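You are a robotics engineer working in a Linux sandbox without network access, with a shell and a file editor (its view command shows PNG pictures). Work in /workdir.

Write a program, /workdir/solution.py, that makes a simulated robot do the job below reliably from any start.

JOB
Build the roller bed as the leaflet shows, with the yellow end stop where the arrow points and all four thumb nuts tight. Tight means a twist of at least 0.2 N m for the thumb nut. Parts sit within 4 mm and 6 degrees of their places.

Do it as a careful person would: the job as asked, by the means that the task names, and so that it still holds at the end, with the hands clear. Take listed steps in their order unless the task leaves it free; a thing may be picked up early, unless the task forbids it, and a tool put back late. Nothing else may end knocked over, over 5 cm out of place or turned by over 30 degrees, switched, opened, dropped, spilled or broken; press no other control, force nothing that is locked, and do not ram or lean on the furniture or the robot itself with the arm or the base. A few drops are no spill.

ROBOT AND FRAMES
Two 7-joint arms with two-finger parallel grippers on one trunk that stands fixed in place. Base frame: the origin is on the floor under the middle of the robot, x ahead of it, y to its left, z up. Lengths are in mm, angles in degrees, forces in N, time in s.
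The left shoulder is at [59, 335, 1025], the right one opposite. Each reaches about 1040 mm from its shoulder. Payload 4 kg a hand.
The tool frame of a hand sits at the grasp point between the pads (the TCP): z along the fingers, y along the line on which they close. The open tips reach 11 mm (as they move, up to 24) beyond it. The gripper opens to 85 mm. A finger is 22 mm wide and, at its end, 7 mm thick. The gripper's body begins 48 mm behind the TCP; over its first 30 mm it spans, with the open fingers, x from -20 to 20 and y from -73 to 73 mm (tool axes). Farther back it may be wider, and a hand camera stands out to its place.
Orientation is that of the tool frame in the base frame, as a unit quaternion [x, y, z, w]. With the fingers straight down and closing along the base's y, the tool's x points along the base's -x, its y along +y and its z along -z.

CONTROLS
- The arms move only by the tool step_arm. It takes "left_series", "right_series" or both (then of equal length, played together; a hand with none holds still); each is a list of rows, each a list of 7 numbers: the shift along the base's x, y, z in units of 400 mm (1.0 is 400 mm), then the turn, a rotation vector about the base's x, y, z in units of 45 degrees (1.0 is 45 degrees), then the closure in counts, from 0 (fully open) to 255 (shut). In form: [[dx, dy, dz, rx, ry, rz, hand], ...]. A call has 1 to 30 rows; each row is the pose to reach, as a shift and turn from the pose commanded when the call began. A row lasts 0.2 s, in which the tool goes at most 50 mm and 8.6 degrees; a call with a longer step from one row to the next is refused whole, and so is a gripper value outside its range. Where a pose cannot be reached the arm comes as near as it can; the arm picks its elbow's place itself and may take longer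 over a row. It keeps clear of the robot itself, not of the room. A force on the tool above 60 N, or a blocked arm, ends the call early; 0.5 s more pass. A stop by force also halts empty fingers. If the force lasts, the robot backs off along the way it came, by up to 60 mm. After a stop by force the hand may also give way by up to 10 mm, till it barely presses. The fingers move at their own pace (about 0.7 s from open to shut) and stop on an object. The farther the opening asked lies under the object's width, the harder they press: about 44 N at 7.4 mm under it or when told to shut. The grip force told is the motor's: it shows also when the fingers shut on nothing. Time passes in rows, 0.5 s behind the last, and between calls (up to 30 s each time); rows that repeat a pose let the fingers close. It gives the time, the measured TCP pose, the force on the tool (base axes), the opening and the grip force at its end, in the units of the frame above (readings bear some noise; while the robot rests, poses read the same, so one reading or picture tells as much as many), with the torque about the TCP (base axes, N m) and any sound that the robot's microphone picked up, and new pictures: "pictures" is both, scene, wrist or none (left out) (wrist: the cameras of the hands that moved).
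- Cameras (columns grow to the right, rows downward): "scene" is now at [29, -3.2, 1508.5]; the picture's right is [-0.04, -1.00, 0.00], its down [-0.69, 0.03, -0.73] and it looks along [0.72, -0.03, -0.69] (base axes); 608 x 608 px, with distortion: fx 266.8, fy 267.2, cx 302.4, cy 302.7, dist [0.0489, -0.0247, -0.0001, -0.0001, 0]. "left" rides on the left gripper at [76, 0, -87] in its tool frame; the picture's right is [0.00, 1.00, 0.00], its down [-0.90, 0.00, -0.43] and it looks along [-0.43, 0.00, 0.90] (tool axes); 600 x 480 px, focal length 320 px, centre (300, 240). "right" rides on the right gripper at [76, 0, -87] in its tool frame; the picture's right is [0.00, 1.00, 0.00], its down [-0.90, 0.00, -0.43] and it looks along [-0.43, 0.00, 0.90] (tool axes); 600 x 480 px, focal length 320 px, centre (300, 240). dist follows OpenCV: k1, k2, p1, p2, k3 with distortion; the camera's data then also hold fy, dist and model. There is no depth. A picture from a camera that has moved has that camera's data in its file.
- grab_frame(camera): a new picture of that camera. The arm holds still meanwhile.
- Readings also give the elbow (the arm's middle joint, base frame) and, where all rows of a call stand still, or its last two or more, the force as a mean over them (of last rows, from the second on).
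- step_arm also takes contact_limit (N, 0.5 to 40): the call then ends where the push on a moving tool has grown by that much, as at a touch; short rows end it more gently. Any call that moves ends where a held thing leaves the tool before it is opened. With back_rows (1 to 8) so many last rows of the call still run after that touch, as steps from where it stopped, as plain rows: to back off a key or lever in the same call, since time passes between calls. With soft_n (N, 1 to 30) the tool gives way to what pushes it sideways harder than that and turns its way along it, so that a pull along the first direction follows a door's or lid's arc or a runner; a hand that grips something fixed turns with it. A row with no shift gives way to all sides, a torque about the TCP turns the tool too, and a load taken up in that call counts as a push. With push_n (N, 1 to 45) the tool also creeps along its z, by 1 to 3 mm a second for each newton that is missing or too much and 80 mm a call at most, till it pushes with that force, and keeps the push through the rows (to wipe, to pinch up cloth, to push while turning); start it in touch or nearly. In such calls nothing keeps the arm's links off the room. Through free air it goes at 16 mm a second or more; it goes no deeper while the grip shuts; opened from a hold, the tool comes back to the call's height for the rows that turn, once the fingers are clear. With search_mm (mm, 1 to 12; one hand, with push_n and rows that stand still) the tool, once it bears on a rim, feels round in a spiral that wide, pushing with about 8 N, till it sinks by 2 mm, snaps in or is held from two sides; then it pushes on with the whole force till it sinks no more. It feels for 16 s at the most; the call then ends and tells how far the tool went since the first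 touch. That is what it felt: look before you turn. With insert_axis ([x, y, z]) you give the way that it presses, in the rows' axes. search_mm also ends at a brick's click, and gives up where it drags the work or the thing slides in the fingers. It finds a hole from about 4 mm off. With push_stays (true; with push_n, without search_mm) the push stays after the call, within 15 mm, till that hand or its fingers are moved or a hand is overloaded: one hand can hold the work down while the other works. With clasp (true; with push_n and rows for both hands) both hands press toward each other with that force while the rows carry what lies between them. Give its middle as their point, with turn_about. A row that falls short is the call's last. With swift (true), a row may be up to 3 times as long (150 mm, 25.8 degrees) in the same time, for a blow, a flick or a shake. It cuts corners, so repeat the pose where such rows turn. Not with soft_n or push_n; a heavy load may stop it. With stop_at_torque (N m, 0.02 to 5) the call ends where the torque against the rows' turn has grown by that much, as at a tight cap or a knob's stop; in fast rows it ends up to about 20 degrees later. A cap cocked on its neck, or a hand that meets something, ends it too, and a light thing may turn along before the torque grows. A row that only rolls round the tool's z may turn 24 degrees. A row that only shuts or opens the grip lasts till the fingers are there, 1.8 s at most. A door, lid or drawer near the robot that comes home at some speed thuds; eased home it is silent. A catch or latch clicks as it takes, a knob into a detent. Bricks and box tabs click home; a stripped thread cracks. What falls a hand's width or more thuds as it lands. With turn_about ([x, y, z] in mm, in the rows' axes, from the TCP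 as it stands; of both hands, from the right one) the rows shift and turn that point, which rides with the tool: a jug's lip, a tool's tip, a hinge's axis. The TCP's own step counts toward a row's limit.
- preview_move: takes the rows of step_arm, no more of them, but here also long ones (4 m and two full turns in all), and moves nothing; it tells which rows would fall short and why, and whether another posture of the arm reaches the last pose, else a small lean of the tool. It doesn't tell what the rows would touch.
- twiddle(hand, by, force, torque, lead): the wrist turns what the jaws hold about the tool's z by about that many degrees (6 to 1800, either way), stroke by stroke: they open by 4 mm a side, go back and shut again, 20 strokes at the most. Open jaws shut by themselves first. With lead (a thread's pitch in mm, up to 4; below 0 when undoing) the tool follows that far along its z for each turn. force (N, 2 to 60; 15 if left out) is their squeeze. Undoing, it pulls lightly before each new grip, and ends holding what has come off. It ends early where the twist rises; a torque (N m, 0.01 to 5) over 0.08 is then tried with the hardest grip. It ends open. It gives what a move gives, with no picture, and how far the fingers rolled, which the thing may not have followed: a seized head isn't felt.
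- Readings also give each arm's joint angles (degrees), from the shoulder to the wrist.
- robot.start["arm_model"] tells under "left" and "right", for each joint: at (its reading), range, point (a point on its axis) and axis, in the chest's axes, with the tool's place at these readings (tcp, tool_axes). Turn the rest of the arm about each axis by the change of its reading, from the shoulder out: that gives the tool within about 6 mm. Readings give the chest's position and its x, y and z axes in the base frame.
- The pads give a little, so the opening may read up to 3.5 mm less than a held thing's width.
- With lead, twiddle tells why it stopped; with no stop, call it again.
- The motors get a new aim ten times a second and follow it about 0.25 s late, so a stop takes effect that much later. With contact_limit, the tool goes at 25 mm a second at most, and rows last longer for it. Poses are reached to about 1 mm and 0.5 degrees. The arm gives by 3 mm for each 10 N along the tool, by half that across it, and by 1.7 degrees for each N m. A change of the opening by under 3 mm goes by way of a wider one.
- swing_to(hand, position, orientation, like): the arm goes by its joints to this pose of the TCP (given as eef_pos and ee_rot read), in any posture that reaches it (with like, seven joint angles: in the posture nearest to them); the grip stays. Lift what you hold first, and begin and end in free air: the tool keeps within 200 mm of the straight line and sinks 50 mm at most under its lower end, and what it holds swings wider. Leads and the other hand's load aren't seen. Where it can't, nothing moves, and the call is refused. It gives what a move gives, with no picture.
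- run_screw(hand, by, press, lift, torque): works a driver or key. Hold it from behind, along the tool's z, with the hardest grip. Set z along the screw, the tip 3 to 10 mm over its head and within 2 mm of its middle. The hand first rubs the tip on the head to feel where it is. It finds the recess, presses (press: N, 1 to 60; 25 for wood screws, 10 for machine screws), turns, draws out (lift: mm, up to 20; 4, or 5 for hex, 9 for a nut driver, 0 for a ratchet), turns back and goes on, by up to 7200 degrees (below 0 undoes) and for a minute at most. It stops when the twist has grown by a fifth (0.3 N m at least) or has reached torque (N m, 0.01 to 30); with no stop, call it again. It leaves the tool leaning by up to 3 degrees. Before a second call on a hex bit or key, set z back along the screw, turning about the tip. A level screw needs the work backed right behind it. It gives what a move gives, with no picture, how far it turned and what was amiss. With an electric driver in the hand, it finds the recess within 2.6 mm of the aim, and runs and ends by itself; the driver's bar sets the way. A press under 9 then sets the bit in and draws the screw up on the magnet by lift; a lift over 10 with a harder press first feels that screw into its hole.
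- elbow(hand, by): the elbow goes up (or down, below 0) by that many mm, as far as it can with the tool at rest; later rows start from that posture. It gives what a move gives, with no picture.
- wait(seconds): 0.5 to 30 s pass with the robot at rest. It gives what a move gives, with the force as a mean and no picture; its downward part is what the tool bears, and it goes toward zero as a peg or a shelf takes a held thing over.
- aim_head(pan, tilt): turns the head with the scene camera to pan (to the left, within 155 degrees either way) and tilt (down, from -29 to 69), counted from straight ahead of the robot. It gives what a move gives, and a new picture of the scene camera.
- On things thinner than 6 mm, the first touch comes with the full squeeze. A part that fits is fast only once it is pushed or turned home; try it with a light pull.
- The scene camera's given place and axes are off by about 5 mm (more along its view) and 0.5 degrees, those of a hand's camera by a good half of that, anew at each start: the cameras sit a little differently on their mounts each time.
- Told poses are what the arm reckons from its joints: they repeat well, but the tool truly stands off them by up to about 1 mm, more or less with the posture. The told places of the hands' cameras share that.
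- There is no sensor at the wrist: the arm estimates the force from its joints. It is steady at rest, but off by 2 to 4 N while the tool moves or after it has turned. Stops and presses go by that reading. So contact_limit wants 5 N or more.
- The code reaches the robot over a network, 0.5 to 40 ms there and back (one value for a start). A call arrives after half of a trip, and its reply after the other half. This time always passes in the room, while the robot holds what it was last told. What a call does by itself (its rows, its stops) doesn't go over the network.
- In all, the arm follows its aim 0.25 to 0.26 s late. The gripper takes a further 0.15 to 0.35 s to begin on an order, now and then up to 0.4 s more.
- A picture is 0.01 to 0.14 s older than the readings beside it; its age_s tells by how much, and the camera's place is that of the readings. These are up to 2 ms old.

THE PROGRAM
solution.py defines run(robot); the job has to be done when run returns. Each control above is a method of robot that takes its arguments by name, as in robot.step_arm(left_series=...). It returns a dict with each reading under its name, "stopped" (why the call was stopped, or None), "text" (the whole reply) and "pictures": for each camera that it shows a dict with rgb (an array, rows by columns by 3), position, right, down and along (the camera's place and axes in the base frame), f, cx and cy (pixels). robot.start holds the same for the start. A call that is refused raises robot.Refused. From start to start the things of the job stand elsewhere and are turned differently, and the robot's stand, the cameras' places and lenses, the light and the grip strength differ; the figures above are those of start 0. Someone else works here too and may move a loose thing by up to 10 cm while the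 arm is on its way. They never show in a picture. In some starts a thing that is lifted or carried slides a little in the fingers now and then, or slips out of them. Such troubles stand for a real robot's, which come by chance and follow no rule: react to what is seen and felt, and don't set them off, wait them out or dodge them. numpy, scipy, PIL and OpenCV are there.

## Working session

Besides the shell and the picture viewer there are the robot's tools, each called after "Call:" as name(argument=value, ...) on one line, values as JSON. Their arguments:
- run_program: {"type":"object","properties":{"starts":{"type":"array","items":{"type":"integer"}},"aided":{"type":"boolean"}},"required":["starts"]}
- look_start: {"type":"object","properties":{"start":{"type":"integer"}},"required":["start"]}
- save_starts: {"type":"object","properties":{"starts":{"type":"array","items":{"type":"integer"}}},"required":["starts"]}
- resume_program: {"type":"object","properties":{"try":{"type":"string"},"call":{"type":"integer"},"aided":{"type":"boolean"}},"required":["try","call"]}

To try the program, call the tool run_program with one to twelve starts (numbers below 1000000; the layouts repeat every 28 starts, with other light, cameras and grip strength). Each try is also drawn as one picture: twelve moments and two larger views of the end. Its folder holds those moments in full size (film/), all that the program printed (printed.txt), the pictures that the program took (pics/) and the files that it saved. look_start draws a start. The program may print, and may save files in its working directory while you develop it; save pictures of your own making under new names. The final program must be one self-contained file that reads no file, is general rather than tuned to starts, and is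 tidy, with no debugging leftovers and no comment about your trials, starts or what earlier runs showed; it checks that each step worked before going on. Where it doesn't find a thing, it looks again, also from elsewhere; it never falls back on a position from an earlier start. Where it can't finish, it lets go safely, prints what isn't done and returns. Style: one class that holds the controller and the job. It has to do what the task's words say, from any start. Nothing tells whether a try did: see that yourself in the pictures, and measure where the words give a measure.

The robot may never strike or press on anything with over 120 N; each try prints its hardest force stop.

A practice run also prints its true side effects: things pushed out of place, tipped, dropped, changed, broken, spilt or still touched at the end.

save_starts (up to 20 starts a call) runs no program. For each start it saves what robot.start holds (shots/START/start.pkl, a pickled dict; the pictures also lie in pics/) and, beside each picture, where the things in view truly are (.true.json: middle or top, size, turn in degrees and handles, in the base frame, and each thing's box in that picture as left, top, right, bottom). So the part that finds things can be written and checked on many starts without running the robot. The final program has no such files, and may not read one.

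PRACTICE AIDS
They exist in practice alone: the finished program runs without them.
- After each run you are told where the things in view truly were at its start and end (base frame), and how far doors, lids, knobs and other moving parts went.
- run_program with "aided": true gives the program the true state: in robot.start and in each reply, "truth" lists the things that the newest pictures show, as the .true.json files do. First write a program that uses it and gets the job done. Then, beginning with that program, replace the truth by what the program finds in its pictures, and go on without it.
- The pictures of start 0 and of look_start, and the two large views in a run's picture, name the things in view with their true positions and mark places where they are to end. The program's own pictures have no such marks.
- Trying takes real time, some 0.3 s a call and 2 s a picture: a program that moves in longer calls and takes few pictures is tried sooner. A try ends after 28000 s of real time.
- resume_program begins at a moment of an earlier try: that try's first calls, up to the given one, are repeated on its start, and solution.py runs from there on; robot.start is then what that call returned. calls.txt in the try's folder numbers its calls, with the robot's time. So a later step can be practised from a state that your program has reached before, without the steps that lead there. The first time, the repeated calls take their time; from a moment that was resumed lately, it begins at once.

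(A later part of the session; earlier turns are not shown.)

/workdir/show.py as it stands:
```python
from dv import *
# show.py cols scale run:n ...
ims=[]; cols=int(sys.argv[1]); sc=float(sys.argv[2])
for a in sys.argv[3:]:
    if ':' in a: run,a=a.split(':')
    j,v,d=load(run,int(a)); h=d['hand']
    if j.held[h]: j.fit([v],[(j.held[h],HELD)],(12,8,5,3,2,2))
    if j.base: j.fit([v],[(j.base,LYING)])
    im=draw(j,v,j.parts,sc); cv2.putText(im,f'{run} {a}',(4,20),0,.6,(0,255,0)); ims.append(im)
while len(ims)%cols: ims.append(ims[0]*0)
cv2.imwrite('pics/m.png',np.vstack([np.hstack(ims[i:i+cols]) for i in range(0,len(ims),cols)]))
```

Call:
run_program(starts=[117,118,119,120,121,122,123,124,125,126,127,128])

```text
start 117: the program ran to its end; ended at 1623 s after 1033 calls; force stops 0; side effects: none; picture: runs/029_start117/film.png
truly, at the start (base frame, mm): roller bed base middle [703.0, -18.0, 769.0], turned -83.0 degrees; notched rail middle [739.0, 194.0, 754.0], turned 2.0 degrees; keeper strip middle [700.0, 237.0, 751.0], turned 0.0 degrees; notched rail middle [673.0, -248.0, 754.0], turned 0.0 degrees; keeper strip middle [700.0, -287.0, 751.0], turned 0.0 degrees; roller middle [570.0, 407.0, 759.0], turned -104.0 degrees; roller middle [628.0, 392.0, 759.0], turned -104.0 degrees; roller middle [686.0, 378.0, 759.0], turned -104.0 degrees; roller middle [578.0, -395.0, 759.0], turned -109.0 degrees; roller middle [635.0, -415.0, 759.0], turned -109.0 degrees; roller middle [691.0, -435.0, 759.0], turned -109.0 degrees; end stop middle [527.0, -41.0, 756.0], turned -88.0 degrees; thumb nut middle [819.0, 319.0, 749.0], turned 23.0 degrees; thumb nut middle [765.0, 391.0, 749.0], turned 1.0 degrees; thumb nut middle [812.0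, -341.0, 749.0], turned -16.0 degrees; roller rest middle [635.0, -415.0, 745.0], turned -109.0 degrees
truly, at the end (base frame, mm): roller bed base middle [649.0, -5.0, 769.0], turned -89.0 degrees; notched rail middle [574.0, -6.0, 766.0], turned -89.0 degrees; keeper strip middle [723.0, -4.0, 791.0], turned -89.0 degrees; notched rail middle [724.0, -4.0, 766.0], turned 91.0 degrees; keeper strip middle [575.0, -7.0, 791.0], turned 91.0 degrees; roller middle [649.0, 18.0, 775.0], turned 1.0 degrees; roller middle [649.0, 66.0, 775.0], turned 1.0 degrees; roller middle [648.0, 114.0, 775.0], turned 1.0 degrees; roller middle [650.0, -29.0, 775.0], turned -179.0 degrees; roller middle [650.0, -77.0, 775.0], turned -179.0 degrees; roller middle [651.0, -125.0, 775.0], turned -179.0 degrees; end stop middle [650.0, -150.0, 800.0], turned -179.0 degrees; thumb nut middle [722.0, 141.0, 793.0], turned 1.0 degrees; thumb nut middle [572.0, 139.0, 793.0], turned -34.0 degrees; thumb nut middle [726.0, -149.0, 797.0], turned -72.0 degrees; thumb nut middle [576.0, -151.0, 797.0], turned -55.0 degrees
Setback: the rail slipped out of the fingers.
Setback: the keeper doesn't keep still in the fingers.
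Setback: the keeper slipped out of the fingers.
Setback: the keeper slipped out of the fingers.
Setback: the nut isn't where it was.
A nut is tight, with a twist of about 0.49 N m.
A nut is tight, with a twist of about 0.58 N m.
A nut is tight, with a twist of about 0.54 N m.
A nut is tight, with a twist of about 0.48 N m.
The roller bed is built and its four nuts are tight.

start 118: the program ran to its end; ended at 1130 s after 841 calls; force stops 0; side effects: none; picture: runs/029_start118/film.png
truly, at the start (base frame, mm): roller bed base middle [691.0, -37.0, 769.0], turned -85.0 degrees; notched rail middle [746.0, 165.0, 754.0], turned -1.0 degrees; keeper strip middle [743.0, 232.0, 751.0], turned 2.0 degrees; notched rail middle [713.0, -241.0, 754.0], turned -2.0 degrees; keeper strip middle [695.0, -285.0, 751.0], turned 0.0 degrees; roller middle [562.0, 344.0, 759.0], turned -87.0 degrees; roller middle [622.0, 347.0, 759.0], turned -87.0 degrees; roller middle [682.0, 350.0, 759.0], turned -87.0 degrees; roller middle [577.0, -448.0, 759.0], turned -77.0 degrees; roller middle [636.0, -435.0, 759.0], turned -77.0 degrees; roller middle [694.0, -422.0, 759.0], turned -77.0 degrees; end stop middle [546.0, -121.0, 756.0], turned -101.0 degrees; thumb nut middle [835.0, 293.0, 749.0], turned -13.0 degrees; thumb nut middle [789.0, 393.0, 749.0], turned -32.0 degrees; thumb nut middle [887.0, -337.0, 749.0], turned 25.0 degrees; thumb nut middle [781.0, -401.0, 749.0], turned 25.0 degrees
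truly, at the end (base frame, mm): roller bed base middle [647.0, -31.0, 769.0], turned -89.0 degrees; notched rail middle [572.0, -33.0, 766.0], turned -89.0 degrees; keeper strip middle [743.0, 232.0, 751.0], turned 2.0 degrees; notched rail middle [723.0, -30.0, 766.0], turned 91.0 degrees; keeper strip middle [695.0, -285.0, 751.0], turned 0.0 degrees; roller middle [648.0, -8.0, 775.0], turned 1.0 degrees; roller middle [646.0, 40.0, 775.0], turned 1.0 degrees; roller middle [682.0, 350.0, 759.0], turned -87.0 degrees; roller middle [651.0, -118.0, 766.0], turned 91.0 degrees; roller middle [683.0, -150.0, 766.0], turned -90.0 degrees; roller middle [694.0, -422.0, 759.0], turned -77.0 degrees; end stop middle [611.0, -114.0, 773.0], turned 68.0 degrees; thumb nut middle [835.0, 293.0, 749.0], turned -13.0 degrees; thumb nut middle [789.0, 393.0, 749.0], turned -32.0 degrees; thumb nut middle [887.0, -337.0, 749.0], turned 25.0 degrees; thumb nut middle [781.0, -401.0, 749.0], turned 25.0 degrees
Setback: the left hand didn't get where it was sent.
Setback: the right hand didn't get where it was sent.
Setback: the fingers met something on their way to the roller.
Setback: the fingers met something on their way to the roller.
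Setback: the fingers met something on their way to the roller.
Setback: the fingers met something on their way to the roller.
Setback: the roller doesn't keep still in the fingers.
Not done: 3 x roller, 2 x keeper, 1 x stop, 4 x nut

start 119: the program ran to its end; ended at 463 s after 344 calls; force stops 0; side effects: bed stop on the floor; picture: runs/029_start119/film.png
truly, at the start (base frame, mm): roller bed base middle [698.0, -27.0, 769.0], turned -95.0 degrees; notched rail middle [741.0, 191.0, 754.0], turned 3.0 degrees; keeper strip middle [676.0, 242.0, 751.0], turned 0.0 degrees; notched rail middle [704.0, -227.0, 754.0], turned 0.0 degrees; keeper strip middle [723.0, -299.0, 751.0], turned 1.0 degrees; roller middle [561.0, 357.0, 759.0], turned -87.0 degrees; roller middle [621.0, 361.0, 759.0], turned -87.0 degrees; roller middle [681.0, 364.0, 759.0], turned -87.0 degrees; roller middle [565.0, -441.0, 759.0], turned -99.0 degrees; roller middle [624.0, -450.0, 759.0], turned -99.0 degrees; roller middle [683.0, -460.0, 759.0], turned -99.0 degrees; end stop middle [535.0, 6.0, 756.0], turned -92.0 degrees; thumb nut middle [895.0, 275.0, 749.0], turned -37.0 degrees; thumb nut middle [770.0, -353.0, 749.0], turned -22.0 degrees; thumb nut middle [821.0, -346.0, 749.0], turned 19.0 degrees; roller rest middle [621.0, 361.0, 745.0], turned -87.0 degrees
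truly, at the end (base frame, mm): roller bed base middle [648.0, -10.0, 769.0], turned -93.0 degrees; notched rail middle [573.0, -6.0, 766.0], turned -93.0 degrees; keeper strip middle [573.0, -6.0, 791.0], turned -93.0 degrees; notched rail middle [723.0, -14.0, 766.0], turned 87.0 degrees; keeper strip middle [723.0, -14.0, 791.0], turned 87.0 degrees; roller middle [649.0, 14.0, 775.0], turned -3.0 degrees; roller middle [651.0, 62.0, 775.0], turned -3.0 degrees; roller middle [654.0, 110.0, 775.0], turned -3.0 degrees; roller middle [647.0, -34.0, 775.0], turned 177.0 degrees; roller middle [645.0, -81.0, 775.0], turned 177.0 degrees; roller middle [642.0, -129.0, 775.0], turned 177.0 degrees; end stop middle [731.0, 302.0, 6.0], turned 59.0 degrees; thumb nut middle [895.0, 275.0, 749.0], turned -37.0 degrees; thumb nut middle [768.0, 397.0, 749.0], turned 32.0 degrees; thumb nut middle [770.0, -353.0, 749.0], turned -22.0 degrees; thumb nut middle [821.0, -346.0, 749.0], turned 19.0 degrees
Setback: the stop slipped out of the fingers.
Giving up: a stop is nowhere to be seen.
Not done: 1 x stop, 4 x nut

start 120: the program ran to its end; ended at 1519 s after 945 calls; force stops 0; side effects: none; picture: runs/029_start120/film.png
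truly, at the start (base frame, mm): roller bed base middle [692.0, -6.0, 769.0], turned -90.0 degrees; notched rail middle [700.0, 185.0, 754.0], turned 0.0 degrees; keeper strip middle [694.0, 233.0, 751.0], turned -1.0 degrees; notched rail middle [755.0, -214.0, 754.0], turned 5.0 degrees; keeper strip middle [675.0, -276.0, 751.0], turned 2.0 degrees; roller middle [573.0, 397.0, 759.0], turned -101.0 degrees; roller middle [632.0, 385.0, 759.0], turned -101.0 degrees; roller middle [691.0, 374.0, 759.0], turned -101.0 degrees; roller middle [570.0, -425.0, 759.0], turned -102.0 degrees; roller middle [629.0, -437.0, 759.0], turned -102.0 degrees; roller middle [688.0, -450.0, 759.0], turned -102.0 degrees; end stop middle [559.0, -7.0, 756.0], turned -79.0 degrees; thumb nut middle [813.0, 309.0, 749.0], turned -11.0 degrees; thumb nut middle [819.0, 382.0, 749.0], turned 28.0 degrees; thumb nut middle [773.0, -339.0, 749.0], turned 17.0 degrees; thumb nut middle [756.0, -430.0, 749.0], turned 15.0 degrees
truly, at the end (base frame, mm): roller bed base middle [649.0, -8.0, 769.0], turned -90.0 degrees; notched rail middle [573.0, -8.0, 766.0], turned -90.0 degrees; keeper strip middle [723.0, -9.0, 791.0], turned -90.0 degrees; notched rail middle [723.0, -9.0, 766.0], turned 90.0 degrees; keeper strip middle [573.0, -7.0, 791.0], turned 90.0 degrees; roller middle [649.0, 63.0, 775.0], turned 0.0 degrees; roller middle [649.0, 111.0, 775.0], turned 0.0 degrees; roller middle [649.0, -129.0, 775.0], turned 0.0 degrees; roller middle [648.0, -32.0, 775.0], turned 180.0 degrees; roller middle [648.0, 15.0, 775.0], turned 180.0 degrees; roller middle [648.0, -80.0, 775.0], turned 180.0 degrees; end stop middle [648.0, -154.0, 800.0], turned 0.0 degrees; thumb nut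 middle [724.0, 136.0, 793.0], turned -51.0 degrees; thumb nut middle [574.0, 137.0, 793.0], turned -27.0 degrees; thumb nut middle [723.0, -154.0, 797.0], turned -40.0 degrees; thumb nut middle [573.0, -153.0, 797.0], turned -21.0 degrees
Setback: the rail slipped out of the fingers.
Setback: there is no place to put the rail.
Setback: the stop isn't where it was.
Setback: the nut slipped out of the fingers.
A nut is tight, with a twist of about 0.52 N m.
Setback: the nut slipped out of the fingers.
A nut is tight, with a twist of about 0.47 N m.
A nut is tight, with a twist of about 0.49 N m.
A nut is tight, with a twist of about 0.39 N m.
The roller bed is built and its four nuts are tight.

start 121: the program ran to its end; ended at 1417 s after 923 calls; force stops 0; side effects: none; picture: runs/029_start121/film.png
truly, at the start (base frame, mm): roller bed base middle [708.0, -23.0, 769.0], turned -85.0 degrees; notched rail middle [685.0, 185.0, 754.0], turned 2.0 degrees; keeper strip middle [778.0, 239.0, 751.0], turned -2.0 degrees; notched rail middle [718.0, -251.0, 754.0], turned 0.0 degrees; keeper strip middle [719.0, -289.0, 751.0], turned 0.0 degrees; roller middle [550.0, 371.0, 759.0], turned -81.0 degrees; roller middle [610.0, 381.0, 759.0], turned -81.0 degrees; roller middle [669.0, 391.0, 759.0], turned -81.0 degrees; roller middle [542.0, -397.0, 759.0], turned -91.0 degrees; roller middle [602.0, -398.0, 759.0], turned -91.0 degrees; roller middle [662.0, -399.0, 759.0], turned -91.0 degrees; end stop middle [560.0, 44.0, 756.0], turned -78.0 degrees; thumb nut middle [778.0, 302.0, 749.0], turned 6.0 degrees; thumb nut middle [744.0, 391.0, 749.0], turned 23.0 degrees; thumb nut middle [726.0, -337.0, 749.0], turned -17.0 degrees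; thumb nut middle [792.0, -403.0, 749.0], turned 6.0 degrees
truly, at the end (base frame, mm): roller bed base middle [647.0, -19.0, 769.0], turned -87.0 degrees; notched rail middle [572.0, -24.0, 766.0], turned -87.0 degrees; keeper strip middle [722.0, -15.0, 791.0], turned -87.0 degrees; notched rail middle [722.0, -14.0, 766.0], turned 94.0 degrees; keeper strip middle [573.0, -23.0, 791.0], turned 93.0 degrees; roller middle [646.0, 5.0, 775.0], turned 3.0 degrees; roller middle [643.0, 52.0, 775.0], turned 4.0 degrees; roller middle [640.0, 100.0, 775.0], turned 4.0 degrees; roller middle [650.0, -43.0, 775.0], turned -176.0 degrees; roller middle [652.0, -91.0, 775.0], turned -176.0 degrees; roller middle [655.0, -139.0, 775.0], turned -176.0 degrees; end stop middle [657.0, -163.0, 800.0], turned 3.0 degrees; thumb nut middle [713.0, 130.0, 793.0], turned -23.0 degrees; thumb nut middle [564.0, 121.0, 793.0], turned 3.0 degrees; thumb nut middle [581.0, -169.0, 797.0], turned -43.0 degrees; thumb nut middle [731.0, -160.0, 797.0], turned -28.0 degrees
Setback: the rail isn't where it was.
A nut is tight, with a twist of about 0.27 N m.
A nut is tight, with a twist of about 0.34 N m.
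A nut is tight, with a twist of about 0.24 N m.
A nut is tight, with a twist of about 0.27 N m.
The roller bed is built and its four nuts are tight.

start 122: the program ran to its end; ended at 1214 s after 775 calls; force stops 0; side effects: none; picture: runs/029_start122/film.png
truly, at the start (base frame, mm): roller bed base middle [690.0, -14.0, 769.0], turned -88.0 degrees; notched rail middle [700.0, 185.0, 754.0], turned 0.0 degrees; keeper strip middle [725.0, 245.0, 751.0], turned 0.0 degrees; notched rail middle [688.0, -237.0, 754.0], turned 0.0 degrees; keeper strip middle [701.0, -288.0, 751.0], turned 1.0 degrees; roller middle [554.0, 407.0, 759.0], turned -98.0 degrees; roller middle [614.0, 399.0, 759.0], turned -98.0 degrees; roller middle [673.0, 391.0, 759.0], turned -98.0 degrees; roller middle [557.0, -460.0, 759.0], turned -72.0 degrees; roller middle [615.0, -442.0, 759.0], turned -72.0 degrees; roller middle [672.0, -424.0, 759.0], turned -72.0 degrees; end stop middle [529.0, -57.0, 756.0], turned -90.0 degrees; thumb nut middle [844.0, 309.0, 749.0], turned -2.0 degrees; thumb nut middle [824.0, 370.0, 749.0], turned -9.0 degrees; thumb nut middle [817.0, -359.0, 749.0], turned -16.0 degrees; thumb nut middle [783.0, -415.0, 749.0], turned -6.0 degrees
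truly, at the end (base frame, mm): roller bed base middle [646.0, -12.0, 769.0], turned -89.0 degrees; notched rail middle [570.0, -14.0, 766.0], turned -89.0 degrees; keeper strip middle [720.0, -10.0, 791.0], turned -89.0 degrees; notched rail middle [721.0, -10.0, 766.0], turned 92.0 degrees; keeper strip middle [570.0, -13.0, 791.0], turned 91.0 degrees; roller middle [646.0, 12.0, 775.0], turned 2.0 degrees; roller middle [644.0, 60.0, 775.0], turned 2.0 degrees; roller middle [643.0, 107.0, 775.0], turned 2.0 degrees; roller middle [645.0, -36.0, 775.0], turned -179.0 degrees; roller middle [648.0, -84.0, 775.0], turned -179.0 degrees; roller middle [650.0, -131.0, 775.0], turned -178.0 degrees; end stop middle [649.0, -156.0, 800.0], turned -179.0 degrees; thumb nut middle [717.0, 135.0, 793.0], turned -29.0 degrees; thumb nut middle [567.0, 131.0, 793.0], turned -33.0 degrees; thumb nut middle [725.0, -155.0, 797.0], turned -40.0 degrees; thumb nut middle [575.0, -158.0, 797.0], turned -78.0 degrees
A nut is tight, with a twist of about 0.46 N m.
A nut is tight, with a twist of about 0.48 N m.
A nut is tight, with a twist of about 0.48 N m.
A nut is tight, with a twist of about 0.44 N m.
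The roller bed is built and its four nuts are tight.

start 123: the program ran to its end; ended at 1242 s after 782 calls; force stops 0; side effects: none; picture: runs/029_start123/film.png
truly, at the start (base frame, mm): roller bed base middle [711.0, -31.0, 769.0], turned -85.0 degrees; notched rail middle [735.0, 176.0, 754.0], turned 1.0 degrees; keeper strip middle [677.0, 240.0, 751.0], turned 1.0 degrees; notched rail middle [699.0, -235.0, 754.0], turned -3.0 degrees; keeper strip middle [722.0, -299.0, 751.0], turned 0.0 degrees; roller middle [568.0, 357.0, 759.0], turned -62.0 degrees; roller middle [621.0, 385.0, 759.0], turned -62.0 degrees; roller middle [674.0, 413.0, 759.0], turned -62.0 degrees; roller middle [563.0, -425.0, 759.0], turned -100.0 degrees; roller middle [622.0, -435.0, 759.0], turned -100.0 degrees; roller middle [681.0, -445.0, 759.0], turned -100.0 degrees; end stop middle [540.0, -9.0, 756.0], turned -91.0 degrees; thumb nut middle [768.0, 303.0, 749.0], turned 13.0 degrees; thumb nut middle [756.0, -354.0, 749.0], turned 9.0 degrees; thumb nut middle [847.0, -403.0, 749.0], turned 18.0 degrees; roller rest middle [621.0, 385.0, 745.0], turned -62.0 degrees
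truly, at the end (base frame, mm): roller bed base middle [647.0, -18.0, 769.0], turned -87.0 degrees; notched rail middle [572.0, -21.0, 766.0], turned -87.0 degrees; keeper strip middle [572.0, -21.0, 791.0], turned -87.0 degrees; notched rail middle [722.0, -14.0, 766.0], turned 93.0 degrees; keeper strip middle [721.0, -14.0, 791.0], turned 93.0 degrees; roller middle [647.0, 6.0, 775.0], turned 3.0 degrees; roller middle [644.0, 54.0, 775.0], turned 3.0 degrees; roller middle [642.0, 101.0, 775.0], turned 3.0 degrees; roller middle [649.0, -42.0, 775.0], turned -177.0 degrees; roller middle [651.0, -89.0, 775.0], turned -178.0 degrees; roller middle [653.0, -138.0, 775.0], turned -177.0 degrees; end stop middle [653.0, -162.0, 800.0], turned 3.0 degrees; thumb nut middle [565.0, 123.0, 793.0], turned -27.0 degrees; thumb nut middle [715.0, 130.0, 793.0], turned -15.0 degrees; thumb nut middle [578.0, -166.0, 797.0], turned -17.0 degrees; thumb nut middle [728.0, -160.0, 797.0], turned -3.0 degrees
A nut is tight, with a twist of about 0.26 N m.
A nut is tight, with a twist of about 0.31 N m.
A nut is tight, with a twist of about 0.33 N m.
A nut is tight, with a twist of about 0.38 N m.
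The roller bed is built and its four nuts are tight.

start 124: the program ran to its end; ended at 1309 s after 840 calls; force stops 0; side effects: none; picture: runs/029_start124/film.png
truly, at the start (base frame, mm): roller bed base middle [695.0, -17.0, 769.0], turned -82.0 degrees; notched rail middle [700.0, 185.0, 754.0], turned 0.0 degrees; keeper strip middle [678.0, 244.0, 751.0], turned -1.0 degrees; notched rail middle [746.0, -232.0, 754.0], turned -2.0 degrees; keeper strip middle [704.0, -289.0, 751.0], turned 0.0 degrees; roller middle [572.0, 400.0, 759.0], turned -109.0 degrees; roller middle [629.0, 380.0, 759.0], turned -109.0 degrees; roller middle [685.0, 361.0, 759.0], turned -109.0 degrees; roller middle [552.0, -406.0, 759.0], turned -85.0 degrees; roller middle [612.0, -400.0, 759.0], turned -85.0 degrees; roller middle [671.0, -395.0, 759.0], turned -85.0 degrees; end stop middle [550.0, 54.0, 756.0], turned -93.0 degrees; thumb nut middle [804.0, 290.0, 749.0], turned -16.0 degrees; thumb nut middle [879.0, 298.0, 749.0], turned 29.0 degrees; thumb nut middle [738.0, -355.0, 749.0], turned 6.0 degrees; thumb nut middle [764.0, -451.0, 749.0], turned 8.0 degrees
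truly, at the end (base frame, mm): roller bed base middle [649.0, -4.0, 769.0], turned -89.0 degrees; notched rail middle [574.0, -5.0, 766.0], turned -89.0 degrees; keeper strip middle [574.0, -6.0, 791.0], turned -89.0 degrees; notched rail middle [725.0, -3.0, 766.0], turned 91.0 degrees; keeper strip middle [725.0, -2.0, 791.0], turned 91.0 degrees; roller middle [647.0, 20.0, 775.0], turned 1.0 degrees; roller middle [647.0, 68.0, 775.0], turned 1.0 degrees; roller middle [646.0, 116.0, 775.0], turned 1.0 degrees; roller middle [648.0, -27.0, 775.0], turned -179.0 degrees; roller middle [650.0, -76.0, 775.0], turned -179.0 degrees; roller middle [651.0, -124.0, 775.0], turned -179.0 degrees; end stop middle [652.0, -149.0, 800.0], turned 1.0 degrees; thumb nut middle [572.0, 140.0, 793.0], turned -48.0 degrees; thumb nut middle [722.0, 142.0, 793.0], turned 16.0 degrees; thumb nut middle [576.0, -150.0, 797.0], turned -20.0 degrees; thumb nut middle [726.0, -148.0, 797.0], turned -19.0 degrees
A nut is tight, with a twist of about 0.35 N m.
A nut is tight, with a twist of about 0.44 N m.
A nut is tight, with a twist of about 0.30 N m.
A nut is tight, with a twist of about 0.21 N m.
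The roller bed is built and its four nuts are tight.

start 125: the program ran to its end; ended at 1351 s after 866 calls; force stops 0; side effects: none; picture: runs/029_start125/film.png
truly, at the start (base frame, mm): roller bed base middle [698.0, -31.0, 769.0], turned -90.0 degrees; notched rail middle [748.0, 177.0, 754.0], turned 0.0 degrees; keeper strip middle [704.0, 221.0, 751.0], turned -1.0 degrees; notched rail middle [688.0, -238.0, 754.0], turned 4.0 degrees; keeper strip middle [683.0, -294.0, 751.0], turned 4.0 degrees; roller middle [554.0, 394.0, 759.0], turned -83.0 degrees; roller middle [613.0, 401.0, 759.0], turned -83.0 degrees; roller middle [673.0, 409.0, 759.0], turned -83.0 degrees; roller middle [562.0, -416.0, 759.0], turned -98.0 degrees; roller middle [622.0, -425.0, 759.0], turned -98.0 degrees; roller middle [681.0, -433.0, 759.0], turned -98.0 degrees; end stop middle [545.0, -67.0, 756.0], turned -86.0 degrees; thumb nut middle [845.0, 300.0, 749.0], turned 30.0 degrees; thumb nut middle [781.0, 279.0, 749.0], turned -6.0 degrees; thumb nut middle [815.0, -363.0, 749.0], turned 5.0 degrees; thumb nut middle [756.0, -382.0, 749.0], turned -24.0 degrees
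truly, at the end (base frame, mm): roller bed base middle [642.0, -24.0, 769.0], turned -92.0 degrees; notched rail middle [567.0, -21.0, 766.0], turned -92.0 degrees; keeper strip middle [716.0, -25.0, 791.0], turned -92.0 degrees; notched rail middle [716.0, -25.0, 766.0], turned 88.0 degrees; keeper strip middle [566.0, -22.0, 791.0], turned 88.0 degrees; roller middle [643.0, 0.0, 775.0], turned -2.0 degrees; roller middle [644.0, 48.0, 775.0], turned -2.0 degrees; roller middle [646.0, 96.0, 775.0], turned -2.0 degrees; roller middle [641.0, -47.0, 775.0], turned 178.0 degrees; roller middle [640.0, -95.0, 775.0], turned 178.0 degrees; roller middle [638.0, -143.0, 775.0], turned 178.0 degrees; end stop middle [637.0, -168.0, 800.0], turned -2.0 degrees; thumb nut middle [722.0, 119.0, 793.0], turned -23.0 degrees; thumb nut middle [572.0, 124.0, 793.0], turned -34.0 degrees; thumb nut middle [712.0, -171.0, 797.0], turned -23.0 degrees; thumb nut middle [562.0, -166.0, 797.0], turned -62.0 degrees
Setback: the rail isn't where it was.
A nut is tight, with a twist of about 0.47 N m.
A nut is tight, with a twist of about 0.47 N m.
A nut is tight, with a twist of about 0.47 N m.
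A nut is tight, with a twist of about 0.47 N m.
The roller bed is built and its four nuts are tight.

start 126: the program ran to its end; ended at 1339 s after 871 calls; force stops 0; side effects: none; picture: runs/029_start126/film.png
truly, at the start (base frame, mm): roller bed base middle [697.0, -18.0, 769.0], turned -81.0 degrees; notched rail middle [700.0, 185.0, 754.0], turned 0.0 degrees; keeper strip middle [680.0, 238.0, 751.0], turned 5.0 degrees; notched rail middle [762.0, -231.0, 754.0], turned 1.0 degrees; keeper strip middle [760.0, -281.0, 751.0], turned 2.0 degrees; roller middle [549.0, 379.0, 759.0], turned -96.0 degrees; roller middle [608.0, 372.0, 759.0], turned -96.0 degrees; roller middle [668.0, 365.0, 759.0], turned -96.0 degrees; roller middle [559.0, -428.0, 759.0], turned -98.0 degrees; roller middle [618.0, -437.0, 759.0], turned -98.0 degrees; roller middle [678.0, -445.0, 759.0], turned -98.0 degrees; end stop middle [551.0, -58.0, 756.0], turned -89.0 degrees; thumb nut middle [772.0, 304.0, 749.0], turned -6.0 degrees; thumb nut middle [775.0, 363.0, 749.0], turned -27.0 degrees; thumb nut middle [788.0, -339.0, 749.0], turned 19.0 degrees; thumb nut middle [898.0, -402.0, 749.0], turned 26.0 degrees
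truly, at the end (base frame, mm): roller bed base middle [650.0, -4.0, 769.0], turned -89.0 degrees; notched rail middle [575.0, -5.0, 766.0], turned -89.0 degrees; keeper strip middle [575.0, -5.0, 791.0], turned -89.0 degrees; notched rail middle [725.0, -3.0, 766.0], turned 91.0 degrees; keeper strip middle [725.0, -3.0, 791.0], turned 91.0 degrees; roller middle [651.0, 20.0, 775.0], turned 1.0 degrees; roller middle [649.0, 68.0, 775.0], turned 1.0 degrees; roller middle [649.0, 115.0, 775.0], turned 1.0 degrees; roller middle [652.0, -28.0, 775.0], turned -179.0 degrees; roller middle [651.0, -76.0, 775.0], turned -179.0 degrees; roller middle [651.0, -124.0, 775.0], turned -179.0 degrees; end stop middle [652.0, -149.0, 800.0], turned 1.0 degrees; thumb nut middle [572.0, 139.0, 793.0], turned -40.0 degrees; thumb nut middle [722.0, 142.0, 793.0], turned -49.0 degrees; thumb nut middle [577.0, -151.0, 797.0], turned -21.0 degrees; thumb nut middle [727.0, -148.0, 797.0], turned -20.0 degrees
Setback: the keeper isn't where it was.
A nut is tight, with a twist of about 0.46 N m.
A nut is tight, with a twist of about 0.51 N m.
A nut is tight, with a twist of about 0.51 N m.
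A nut is tight, with a twist of about 0.35 N m.
The roller bed is built and its four nuts are tight.

start 127: the program ran to its end; ended at 730 s after 468 calls; force stops 0; side effects: none; picture: runs/029_start127/film.png
truly, at the start (base frame, mm): roller bed base middle [692.0, -12.0, 769.0], turned -94.0 degrees; notched rail middle [682.0, 189.0, 754.0], turned 0.0 degrees; keeper strip middle [720.0, 250.0, 751.0], turned 0.0 degrees; notched rail middle [801.0, -226.0, 754.0], turned 6.0 degrees; keeper strip middle [681.0, -294.0, 751.0], turned 3.0 degrees; roller middle [548.0, 381.0, 759.0], turned -94.0 degrees; roller middle [608.0, 377.0, 759.0], turned -94.0 degrees; roller middle [668.0, 373.0, 759.0], turned -94.0 degrees; roller middle [557.0, -460.0, 759.0], turned -87.0 degrees; roller middle [617.0, -456.0, 759.0], turned -87.0 degrees; roller middle [677.0, -453.0, 759.0], turned -87.0 degrees; end stop middle [550.0, -85.0, 756.0], turned -94.0 degrees; thumb nut middle [726.0, 305.0, 749.0], turned 31.0 degrees; thumb nut middle [876.0, -338.0, 749.0], turned 31.0 degrees; thumb nut middle [750.0, -408.0, 749.0], turned -34.0 degrees; roller rest middle [617.0, -456.0, 745.0], turned -87.0 degrees
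truly, at the end (base frame, mm): roller bed base middle [648.0, -1.0, 769.0], turned -91.0 degrees; notched rail middle [573.0, 0.0, 766.0], turned -90.0 degrees; keeper strip middle [574.0, 0.0, 791.0], turned -90.0 degrees; notched rail middle [723.0, -1.0, 766.0], turned 90.0 degrees; keeper strip middle [653.0, -259.0, 777.0], turned 87.0 degrees; roller middle [649.0, 23.0, 775.0], turned 0.0 degrees; roller middle [649.0, 71.0, 775.0], turned 0.0 degrees; roller middle [650.0, 119.0, 775.0], turned 0.0 degrees; roller middle [648.0, -24.0, 775.0], turned 180.0 degrees; roller middle [648.0, -73.0, 775.0], turned 180.0 degrees; roller middle [648.0, -121.0, 775.0], turned 180.0 degrees; end stop middle [631.0, 201.0, 756.0], turned 0.0 degrees; thumb nut middle [726.0, 305.0, 749.0], turned 31.0 degrees; thumb nut middle [806.0, 362.0, 749.0], turned -15.0 degrees; thumb nut middle [876.0, -338.0, 749.0], turned 31.0 degrees; thumb nut middle [750.0, -408.0, 749.0], turned -34.0 degrees
Setback: the stop slipped out of the fingers.
Setback: the rail slipped out of the fingers.
Setback: the keeper slipped out of the fingers.
Giving up: a keeper is nowhere to be seen.
Not done: 1 x keeper, 1 x stop, 4 x nut

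start 128: the program ran to its end; ended at 1390 s after 950 calls; force stops 0; side effects: none; picture: runs/029_start128/film.png
truly, at the start (base frame, mm): roller bed base middle [715.0, -30.0, 769.0], turned -86.0 degrees; notched rail middle [701.0, 187.0, 754.0], turned -4.0 degrees; keeper strip middle [700.0, 237.0, 751.0], turned 0.0 degrees; notched rail middle [677.0, -248.0, 754.0], turned -1.0 degrees; keeper strip middle [700.0, -287.0, 751.0], turned 0.0 degrees; roller middle [572.0, 378.0, 759.0], turned -79.0 degrees; roller middle [631.0, 390.0, 759.0], turned -79.0 degrees; roller middle [690.0, 401.0, 759.0], turned -79.0 degrees; roller middle [545.0, -432.0, 759.0], turned -89.0 degrees; roller middle [605.0, -431.0, 759.0], turned -89.0 degrees; roller middle [665.0, -430.0, 759.0], turned -89.0 degrees; end stop middle [543.0, -26.0, 756.0], turned -79.0 degrees; thumb nut middle [757.0, 297.0, 749.0], turned -26.0 degrees; thumb nut middle [761.0, 362.0, 749.0], turned -32.0 degrees; thumb nut middle [848.0, -341.0, 749.0], turned -7.0 degrees; thumb nut middle [825.0, -402.0, 749.0], turned 6.0 degrees
truly, at the end (base frame, mm): roller bed base middle [648.0, -17.0, 769.0], turned -88.0 degrees; notched rail middle [573.0, -20.0, 766.0], turned -88.0 degrees; keeper strip middle [574.0, -19.0, 791.0], turned -88.0 degrees; notched rail middle [723.0, -14.0, 766.0], turned 92.0 degrees; keeper strip middle [723.0, -14.0, 791.0], turned 92.0 degrees; roller middle [648.0, 7.0, 775.0], turned 2.0 degrees; roller middle [646.0, 55.0, 775.0], turned 2.0 degrees; roller middle [644.0, 103.0, 775.0], turned 2.0 degrees; roller middle [650.0, -41.0, 775.0], turned -178.0 degrees; roller middle [651.0, -88.0, 775.0], turned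 -178.0 degrees; roller middle [653.0, -137.0, 775.0], turned -178.0 degrees; end stop middle [653.0, -162.0, 800.0], turned 2.0 degrees; thumb nut middle [568.0, 125.0, 793.0], turned -46.0 degrees; thumb nut middle [718.0, 131.0, 793.0], turned -61.0 degrees; thumb nut middle [728.0, -159.0, 797.0], turned -62.0 degrees; thumb nut middle [578.0, -165.0, 797.0], turned -24.0 degrees
A nut is tight, with a twist of about 0.44 N m.
A nut is tight, with a twist of about 0.37 N m.
A nut is tight, with a twist of about 0.25 N m.
A nut is tight, with a twist of about 0.22 N m.
The roller bed is built and its four nuts are tight.
```

```bash
cd /workdir; grep -n -E 'SETBACK|plan|slide|examine|CHECKPOINT' runs/029_start118/log.txt | cut -d: -f2- | sed -E 's/  */ /g; s/\[ /[/g' | cut -c1-150 | head -60
```

```text
0 t0 CHECKPOINT stock
11 t36 CHECKPOINT stocked
11 t36 plan rail left 17 0.0 [741. 166. 773. -1. -15. 180.] [616. -39. 785. -85. -15. 180.]
39 t79 CHECKPOINT rail
39 t79 slide [691. -37. 740.] [646. -25. 740.] -87 ['stop']
39 t79 plan stop left 19 0.0 [546. -121. 776. -101. 0. 180.] [696. 178. 776. -1. 0. 180.]
47 t90 SETBACK the left hand didn't get where it was sent
56 t105 CHECKPOINT stock
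73 t134 examine stop [639. -106.] 0.46 [634.6 -116.3 771.7 167.8 -6.2 2.1]
81 t142 examine stop [686. -30.] 0.59 [690.3 -28.7 747.2 97.8 -1.2 107. ]
90 t152 examine stop [576. 370.] 0.19 [615.2 367.3 739.7 2.8 -2.6 348.6]
102 t173 examine stop [635. -116.] 0.49 [634.7 -115.6 771.4 167.5 -6. 359.8]
110 t180 examine stop [598. -114.] 0.45 [639.8 -118.1 788. -13.6 0.7 0.7]
118 t187 examine stop [632. -154.] 0
130 t207 examine stop [508. 327.] 0.43 [497.5 292.6 790.4 -90.1 4.6 87.2]
138 t215 examine stop [507. 362.] 0.44 [496.7 321.5 773.5 -90. 1.3 87.1]
147 t225 examine stop [699. -205.] 0
147 t225 CHECKPOINT stocked
147 t225 slide [691. -37. 740.] [646. -25. 740.] -87 []
147 t225 plan base right 27 0.0 [616. -48. 785. 95. -15. 180.] [571. -33. 785. 93. -15. 180.]
159 t243 plan rail right 28 0.0 [661. -239. 773. -2. -15. 180.] [724. -80. 785. 91. -15. 180.]
186 t283 CHECKPOINT rail
186 t283 plan roller left 17 0.0 [562. 344. 775. -87. -0. 180.] [647. -6. 792. 1. 0. 180.]
208 t311 CHECKPOINT roller
208 t311 plan roller right 17 0.0 [577. -448. 775. 103. -0. 180.] [648. -55. 790. 1. 0. 180.]
230 t339 CHECKPOINT roller
230 t339 plan roller left 17 0.0 [621. 347. 775. -87. 0. 180.] [646. 42. 791. 1. 0. 180.]
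252 t366 CHECKPOINT roller
252 t366 plan roller right 18 0.0 [636. -435. 775. 103. -0. 180.] [649. -103. 791. 1. 0. 180.]
274 t396 SETBACK the right hand didn't get where it was sent
283 t409 CHECKPOINT stock
300 t439 examine roller [661. -113.] 0.5 [666.7 -107.2 771.4 102.5 -4.6 359.9]
309 t450 examine roller [652. 4.] 0
318 t462 examine roller [639. -31.] 0.84 [647.1 -47.9 780.4 7.1 -2.9 0. ]
330 t481 examine stop [601. -135.] 0.64 [607.8 -111.2 786.7 55. 1.5 2.1]
339 t490 examine stop [618. 366.] 0.17 [624.4 370.2 740.7 -174.8 0.5 8.1]
348 t500 examine stop [636. -173.] 0.52 [669.6 -166.6 737.9 -5.6 -0.6 0. ]
360 t520 examine stop [591. -113.] 0.6 [607.2 -110.9 786.3 -124.4 -1.7 358.8]
368 t526 examine stop [598. -148.] 0.59 [609.2 -112.4 786.9 -126.5 -0.8 358.5]
380 t544 examine stop [502. 324.] 0
388 t552 examine stop [503. 368.] 0.2 [540.8 376.4 759.5 0.2 4.5 93.1]
397 t561 examine stop [634. -404.] 0.18 [632. -403.7 754.2 12.8 -0.7 84.5]
397 t561 CHECKPOINT stocked
397 t561 plan roller right 34 8.0 [646. -48. 797. 7. -3. 180.] [649. -103. 791. 1. -0. 180.]
403 t569 SETBACK the fingers met something on their way to the roller
409 t576 CHECKPOINT stock
426 t604 examine stop [602. -135.] 0.52 [607.8 -112.8 785.2 54. 1.2 3. ]
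435 t613 examine stop [623. 372.] 0.19 [614. 367.3 739.6 3.1 -2.8 347.1]
443 t620 examine stop [577. 369.] 0.2 [615.6 378.3 749.2 3.9 -1. 79.4]
455 t640 examine stop [604. -115.] 0.57 [607.1 -111.8 770.8 54.6 7.9 13.5]
463 t648 examine stop [652. -177.] 0.53 [668.8 -169.5 737.1 171.4 -1.4 4.3]
471 t655 examine stop [588. -148.] 0.61 [608.5 -111.9 787. 54.2 0.9 2.4]
483 t673 examine stop [502. 324.] 0.22 [497.8 318. 744.7 -175.8 -4.1 350. ]
492 t682 examine stop [635. -405.] 0.2 [636.9 -412.4 741.1 13. 0.7 356. ]
500 t689 examine stop [647. -461.] 0.18 [642.8 -455.9 752.6 13.8 1.3 8.8]
500 t689 CHECKPOINT stocked
500 t689 plan roller right 35 8.0 [641. -47. 798. 9. -23. 180.] [644. -103. 793. 2. -20. 180.]
505 t696 SETBACK the fingers met something on their way to the roller
511 t702 CHECKPOINT stock
528 t730 examine stop [607. -107.] 0.53 [611.2 -113. 789. 51.6 0.4 0.4]
```

View /workdir/runs/029_start118/film.png

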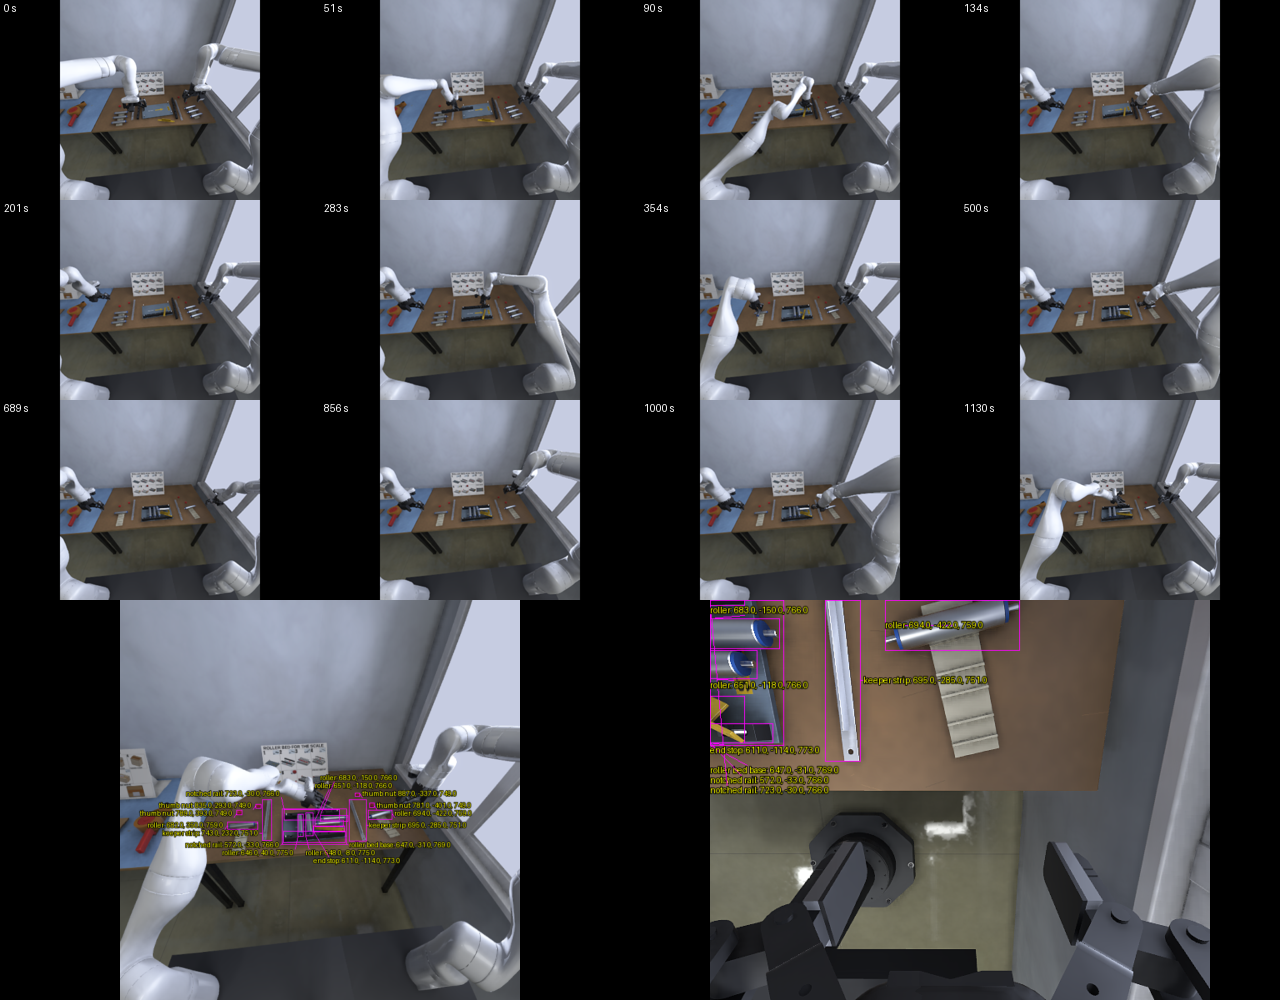

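```bash
cd /workdir && awk '$1+0>=40 && $1+0<=57 && $2 ~ /^t/' runs/029_start118/log.txt | grep -v -e search -e notches | sed -E 's/ T\[[^]]*\]//g; s/  */ /g; s/\[ /[/g' | cut -c1-230; python3 show.py 4 0.55 029_start118:69 029_start118:71 029_start118:73 029_start118:102
```

```text
40 t81 move | l [545.9 -121. 906.2 -101. 0. ] e[-0.4 -0.3 -0.2 -0.2 -0.1 0.1] F[-0.2, 0.5, 0.4] w59.7 J[38, 58, -16, 41, 14, 83, 53]
41 t81 measure stop 0.97 0 [0.27 0.09 -0.05 -0. -0. -0.04]
42 t82 move | l [545.9 -121.3 811.1 -101. -0. ] e[0.4 0.4 0.1 -0.1 -0.1 0.1] F[0.0, 1.1, 1.0] w19.7 J[37, 62, -16, 49, 14, 70, 52]
43 t82 measure stop 0.94 0 [0.22 0.13 0.1 -0. 0. -0.01]
44 t84 move | l [546. -121.5 776.2 -101. 0. ] e[0.2 -0.2 -0.2 -0.1 -0.1 0.1] F[0.7, -0.9, -0.9] w19.7 J[37, 64, -15, 50, 15, 67, 51]
45 t86 grip | l [546. -121.5 776.2 -101. 0. ] e[0.2 -0.2 -0.4 -0.1 -0.1 0.1] F[0.5, -1.1, -1.1] w4.1 J[37, 64, -15, 50, 15, 67, 51]
46 t87 move | l [546. -121.5 845. -101. 0. ] e[-0.5 0.3 -0.2 -0.1 -0.2 0. ] F[0.2, -0.5, -1.2] w4.1 J[37, 60, -16, 47, 14, 75, 52]
47 t90 move | l [650. -121.5 845. -0.9 0. ] e[-20.6 1.3 -0.3 -17.9 -0.6 0.1] F[0.4, -1.9, -0.5] w4.1 J[38, 78, 1, 4, -1, 98, -20]
47 t90 SETBACK the left hand didn't get where it was sent
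48 t93 move | l [629.4 -120.2 889.7 -18.8 -0.6] e[-1.4 1.2 -18.3 0. -0.4 -0.3] F[0.6, 0.4, -0.6] w4.1 J[38, 77, 12, 1, -11, 101, -19]
49 t95 move | l [650. -120.2 845.9 -0.9 0. ] e[-13.7 2.9 3.2 -9. -1.3 -0.3] F[-0.3, 0.3, -1.1] w4.1 J[38, 78, 19, 2, -18, 98, -28]
50 t98 move | l [636.3 -117.3 740. -9.9 -1.3] e[0.4 -0.6 75.5 0. 0.1 -0.1] F[-0.4, 0.1, -1.7] w4.1 J[40, 76, 18, 14, -17, 90, -26] STOP stopped in row 10 (left hand): the force on the tool changed by as much as was asked; the comm
51 t99 grip | l [636.7 -117.9 815.5 -9.9 -1.2] e[0.1 0. 0. 0. 0. 0. ] F[-0.5, 0.1, -1.8] w11.9 J[40, 76, 18, 14, -17, 90, -26]
52 t101 move | l [636.7 -117.9 910. -9.9 -1.2] e[-1.7 1.8 -42.5 0. -0.2 -0.2] F[0.5, 1.3, -0.4] w11.9 J[38, 77, 18, 2, -18, 100, -28]
53 t102 move | l [636.7 -117.9 910. -9.9 -1.2] e[-1.7 1.8 -42.7 0. -0.2 -0.2] F[0.6, 1.5, -0.4] w11.9 J[38, 77, 18, 2, -18, 100, -28]
54 t103 grip | r [520. -430. 1000. 0. -10.] e[0. -0.2 -0.3 0.2 0. -0. ] F[-0.2, 0.3, -3.1] w85.3 J[-20, 18, -8, 95, 0, 58, 13]
55 t104 move | r [520. -430. 1000. 0. -10.] e[0. -0.2 -0.3 0.2 0. -0. ] F[-0.2, 0.1, -3.3] w85.3 J[-20, 18, -8, 95, 0, 58, 13]
56 t105 move | r [520. -430. 1000. 0. -10.] e[0. -0.2 -0.3 0.2 0. -0. ] F[-0.2, -0.1, -3.3] w85.3 J[-20, 18, -8, 95, 0, 58, 13]
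56 t105 CHECKPOINT stock
```

```bash
cd /workdir && grep -E 'SETBACK|plan|slide|examine|suspect' runs/029_start119/log.txt | sed -E 's/  */ /g; s/\[ /[/g' | cut -c1-130 | tail -22; echo; grep -E 'SETBACK|plan|slide|examine|suspect' runs/029_start127/log.txt | sed -E 's/  */ /g; s/\[ /[/g' | cut -c1-130 | tail -24
```

```text
79 t135 plan roller right 16 0.0 [564. -442. 775. 81. -0. 180.] [647. -33. 791. -3. 0. 180.]
100 t159 plan roller left 17 0.0 [562. 357. 775. -87. -0. 180.] [648. 14. 791. -3. -0. 180.]
122 t185 plan roller right 17 0.0 [623. -451. 775. 81. -0. 180.] [644. -83. 790. -3. -0. 180.]
144 t212 plan roller left 17 0.0 [621. 361. 775. -87. -0. 180.] [651. 62. 791. -3. -0. 180.]
166 t238 plan roller right 17 0.0 [679. -460. 775. 84. -0. 180.] [642. -131. 791. -3. -0. 180.]
188 t265 plan roller left 17 0.0 [681. 364. 775. -87. 0. 180.] [654. 110. 791. -3. -0. 180.]
210 t290 plan keeper left 16 0.0 [695. 241. 772. -0. -20. 180.] [571. -27. 813. -93. -20. 180.]
234 t321 plan keeper right 24 0.0 [741. -299. 773. 1. -25. 180.] [725. 4. 813. 87. -25. 180.]
259 t355 plan stop right 77 -6.0 [535. 5. 776. 88. -0. 180.] [640. -154. 821. -3. -0. 180.]
266 t363 SETBACK the stop slipped out of the fingers
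280 t382 suspect stop [10.39 0.32] [616. 383. 779. 4. 1. 105.]
289 t398 examine stop [616. 383.] 0.17 [623.1 380.6 746.2 3.3 -1. 347.1]
289 t398 suspect stop [6.52 0.27] [613. -486. 755. 176. 1. 110.]
298 t406 examine stop [613. -486.] 0.2 [613.4 -476.7 740.7 176.1 -2. 0.9]
298 t406 suspect stop [4.89 0.26] [616. -431. 758. 177. 3. 2.]
306 t413 examine stop [616. -431.] 0.19 [620.4 -426.4 753.1 -3.8 -0.6 90.3]
312 t427 suspect stop [5.67 0.29] [620. 396. 760. 3. -2. 98.]
321 t441 examine stop [620. 396.] 0.17 [617. 380. 738.9 -177.1 -1.6 14.7]
321 t441 suspect stop [5.39 0.26] [624. 331. 753. -177. -0. 99.]
329 t448 examine stop [624. 331.] 0.19 [623.3 328.5 747.4 -177.4 3.3 79.8]
329 t448 suspect stop [4.87 0.27] [621. -486. 747. 176. -0. 99.]
338 t457 examine stop [621. -486.] 0.2 [613.1 -476.6 740.7 176.1 -1.1 1.6]

266 t429 plan roller right 17 0.0 [618. -456. 775. 94. -0. 180.] [649. -73. 791. -0. 0. 180.]
288 t457 plan roller left 17 0.0 [670. 374. 775. -94. 0. 180.] [650. 120. 790. -0. -0. 180.]
309 t484 plan roller right 18 0.0 [678. -453. 775. 94. -0. 180.] [648. -121. 791. -0. 0. 180.]
331 t511 plan keeper right 16 0.0 [701. -293. 773. 3. -20. 180.] [574. 20. 812. 90. -20. 180.]
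340 t525 SETBACK the keeper slipped out of the fingers
354 t547 suspect keeper [17.66 0.71] [652. -205. 788. -94. 5. 1.]
363 t572 examine keeper [652. -205.] 0.48 [656. -183.8 771.4 86.9 -2.6 2. ]
363 t572 suspect keeper [3.65 0.56] [658. -243. 796. -92. -1. 113.]
371 t579 examine keeper [658. -243.] 0.46 [655.1 -205. 768.7 87.1 -2.6 2.3]
371 t579 suspect keeper [3.43 0.54] [910. 75. 752. 97. 2. 119.]
380 t590 examine keeper [910. 75.] 0.48 [949.4 74.3 788.6 96.2 0.6 1.3]
383 t595 suspect keeper [26.72 0.93] [657. -190. 789. -92. 3. 352.]
392 t621 examine keeper [657. -190.] 0.51 [655.5 -191.6 770.9 87. -0.6 1.8]
392 t621 suspect keeper [10.01 0.6 ] [951. 77. 789. -86. -2. 1.]
401 t634 examine keeper [951. 77.] 0.47 [954.2 84.2 788.1 99.2 1.2 359. ]
401 t634 suspect keeper [4.29 0.53] [951. 14. 800. 96. -0. 115.]
409 t643 examine keeper [951. 14.] 0.5 [959.4 4.8 787.8 -82.8 1. 1.8]
412 t648 suspect keeper [34.69 0.96] [656. -214. 762. -93. 3. 359.]
421 t673 examine keeper [656. -214.] 0.45 [655.3 -198.5 770.9 -93. 3.4 358.2]
421 t673 suspect keeper [3.51 0.49] [659. -307. 782. -86. 1. 112.]
429 t681 examine keeper [659. -307.] 0.48 [665.1 -306.2 748.3 -89.8 0. 107.2]
429 t681 suspect keeper [2.59 0.5 ] [507. 348. 781. -179. -0. 113.]
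438 t691 examine keeper [507. 348.] 0
438 t691 plan keeper left 22 0.0 [739. 250. 773. -0. -25. 180.] [574. -18. 812. -90. -25. 180.]
```

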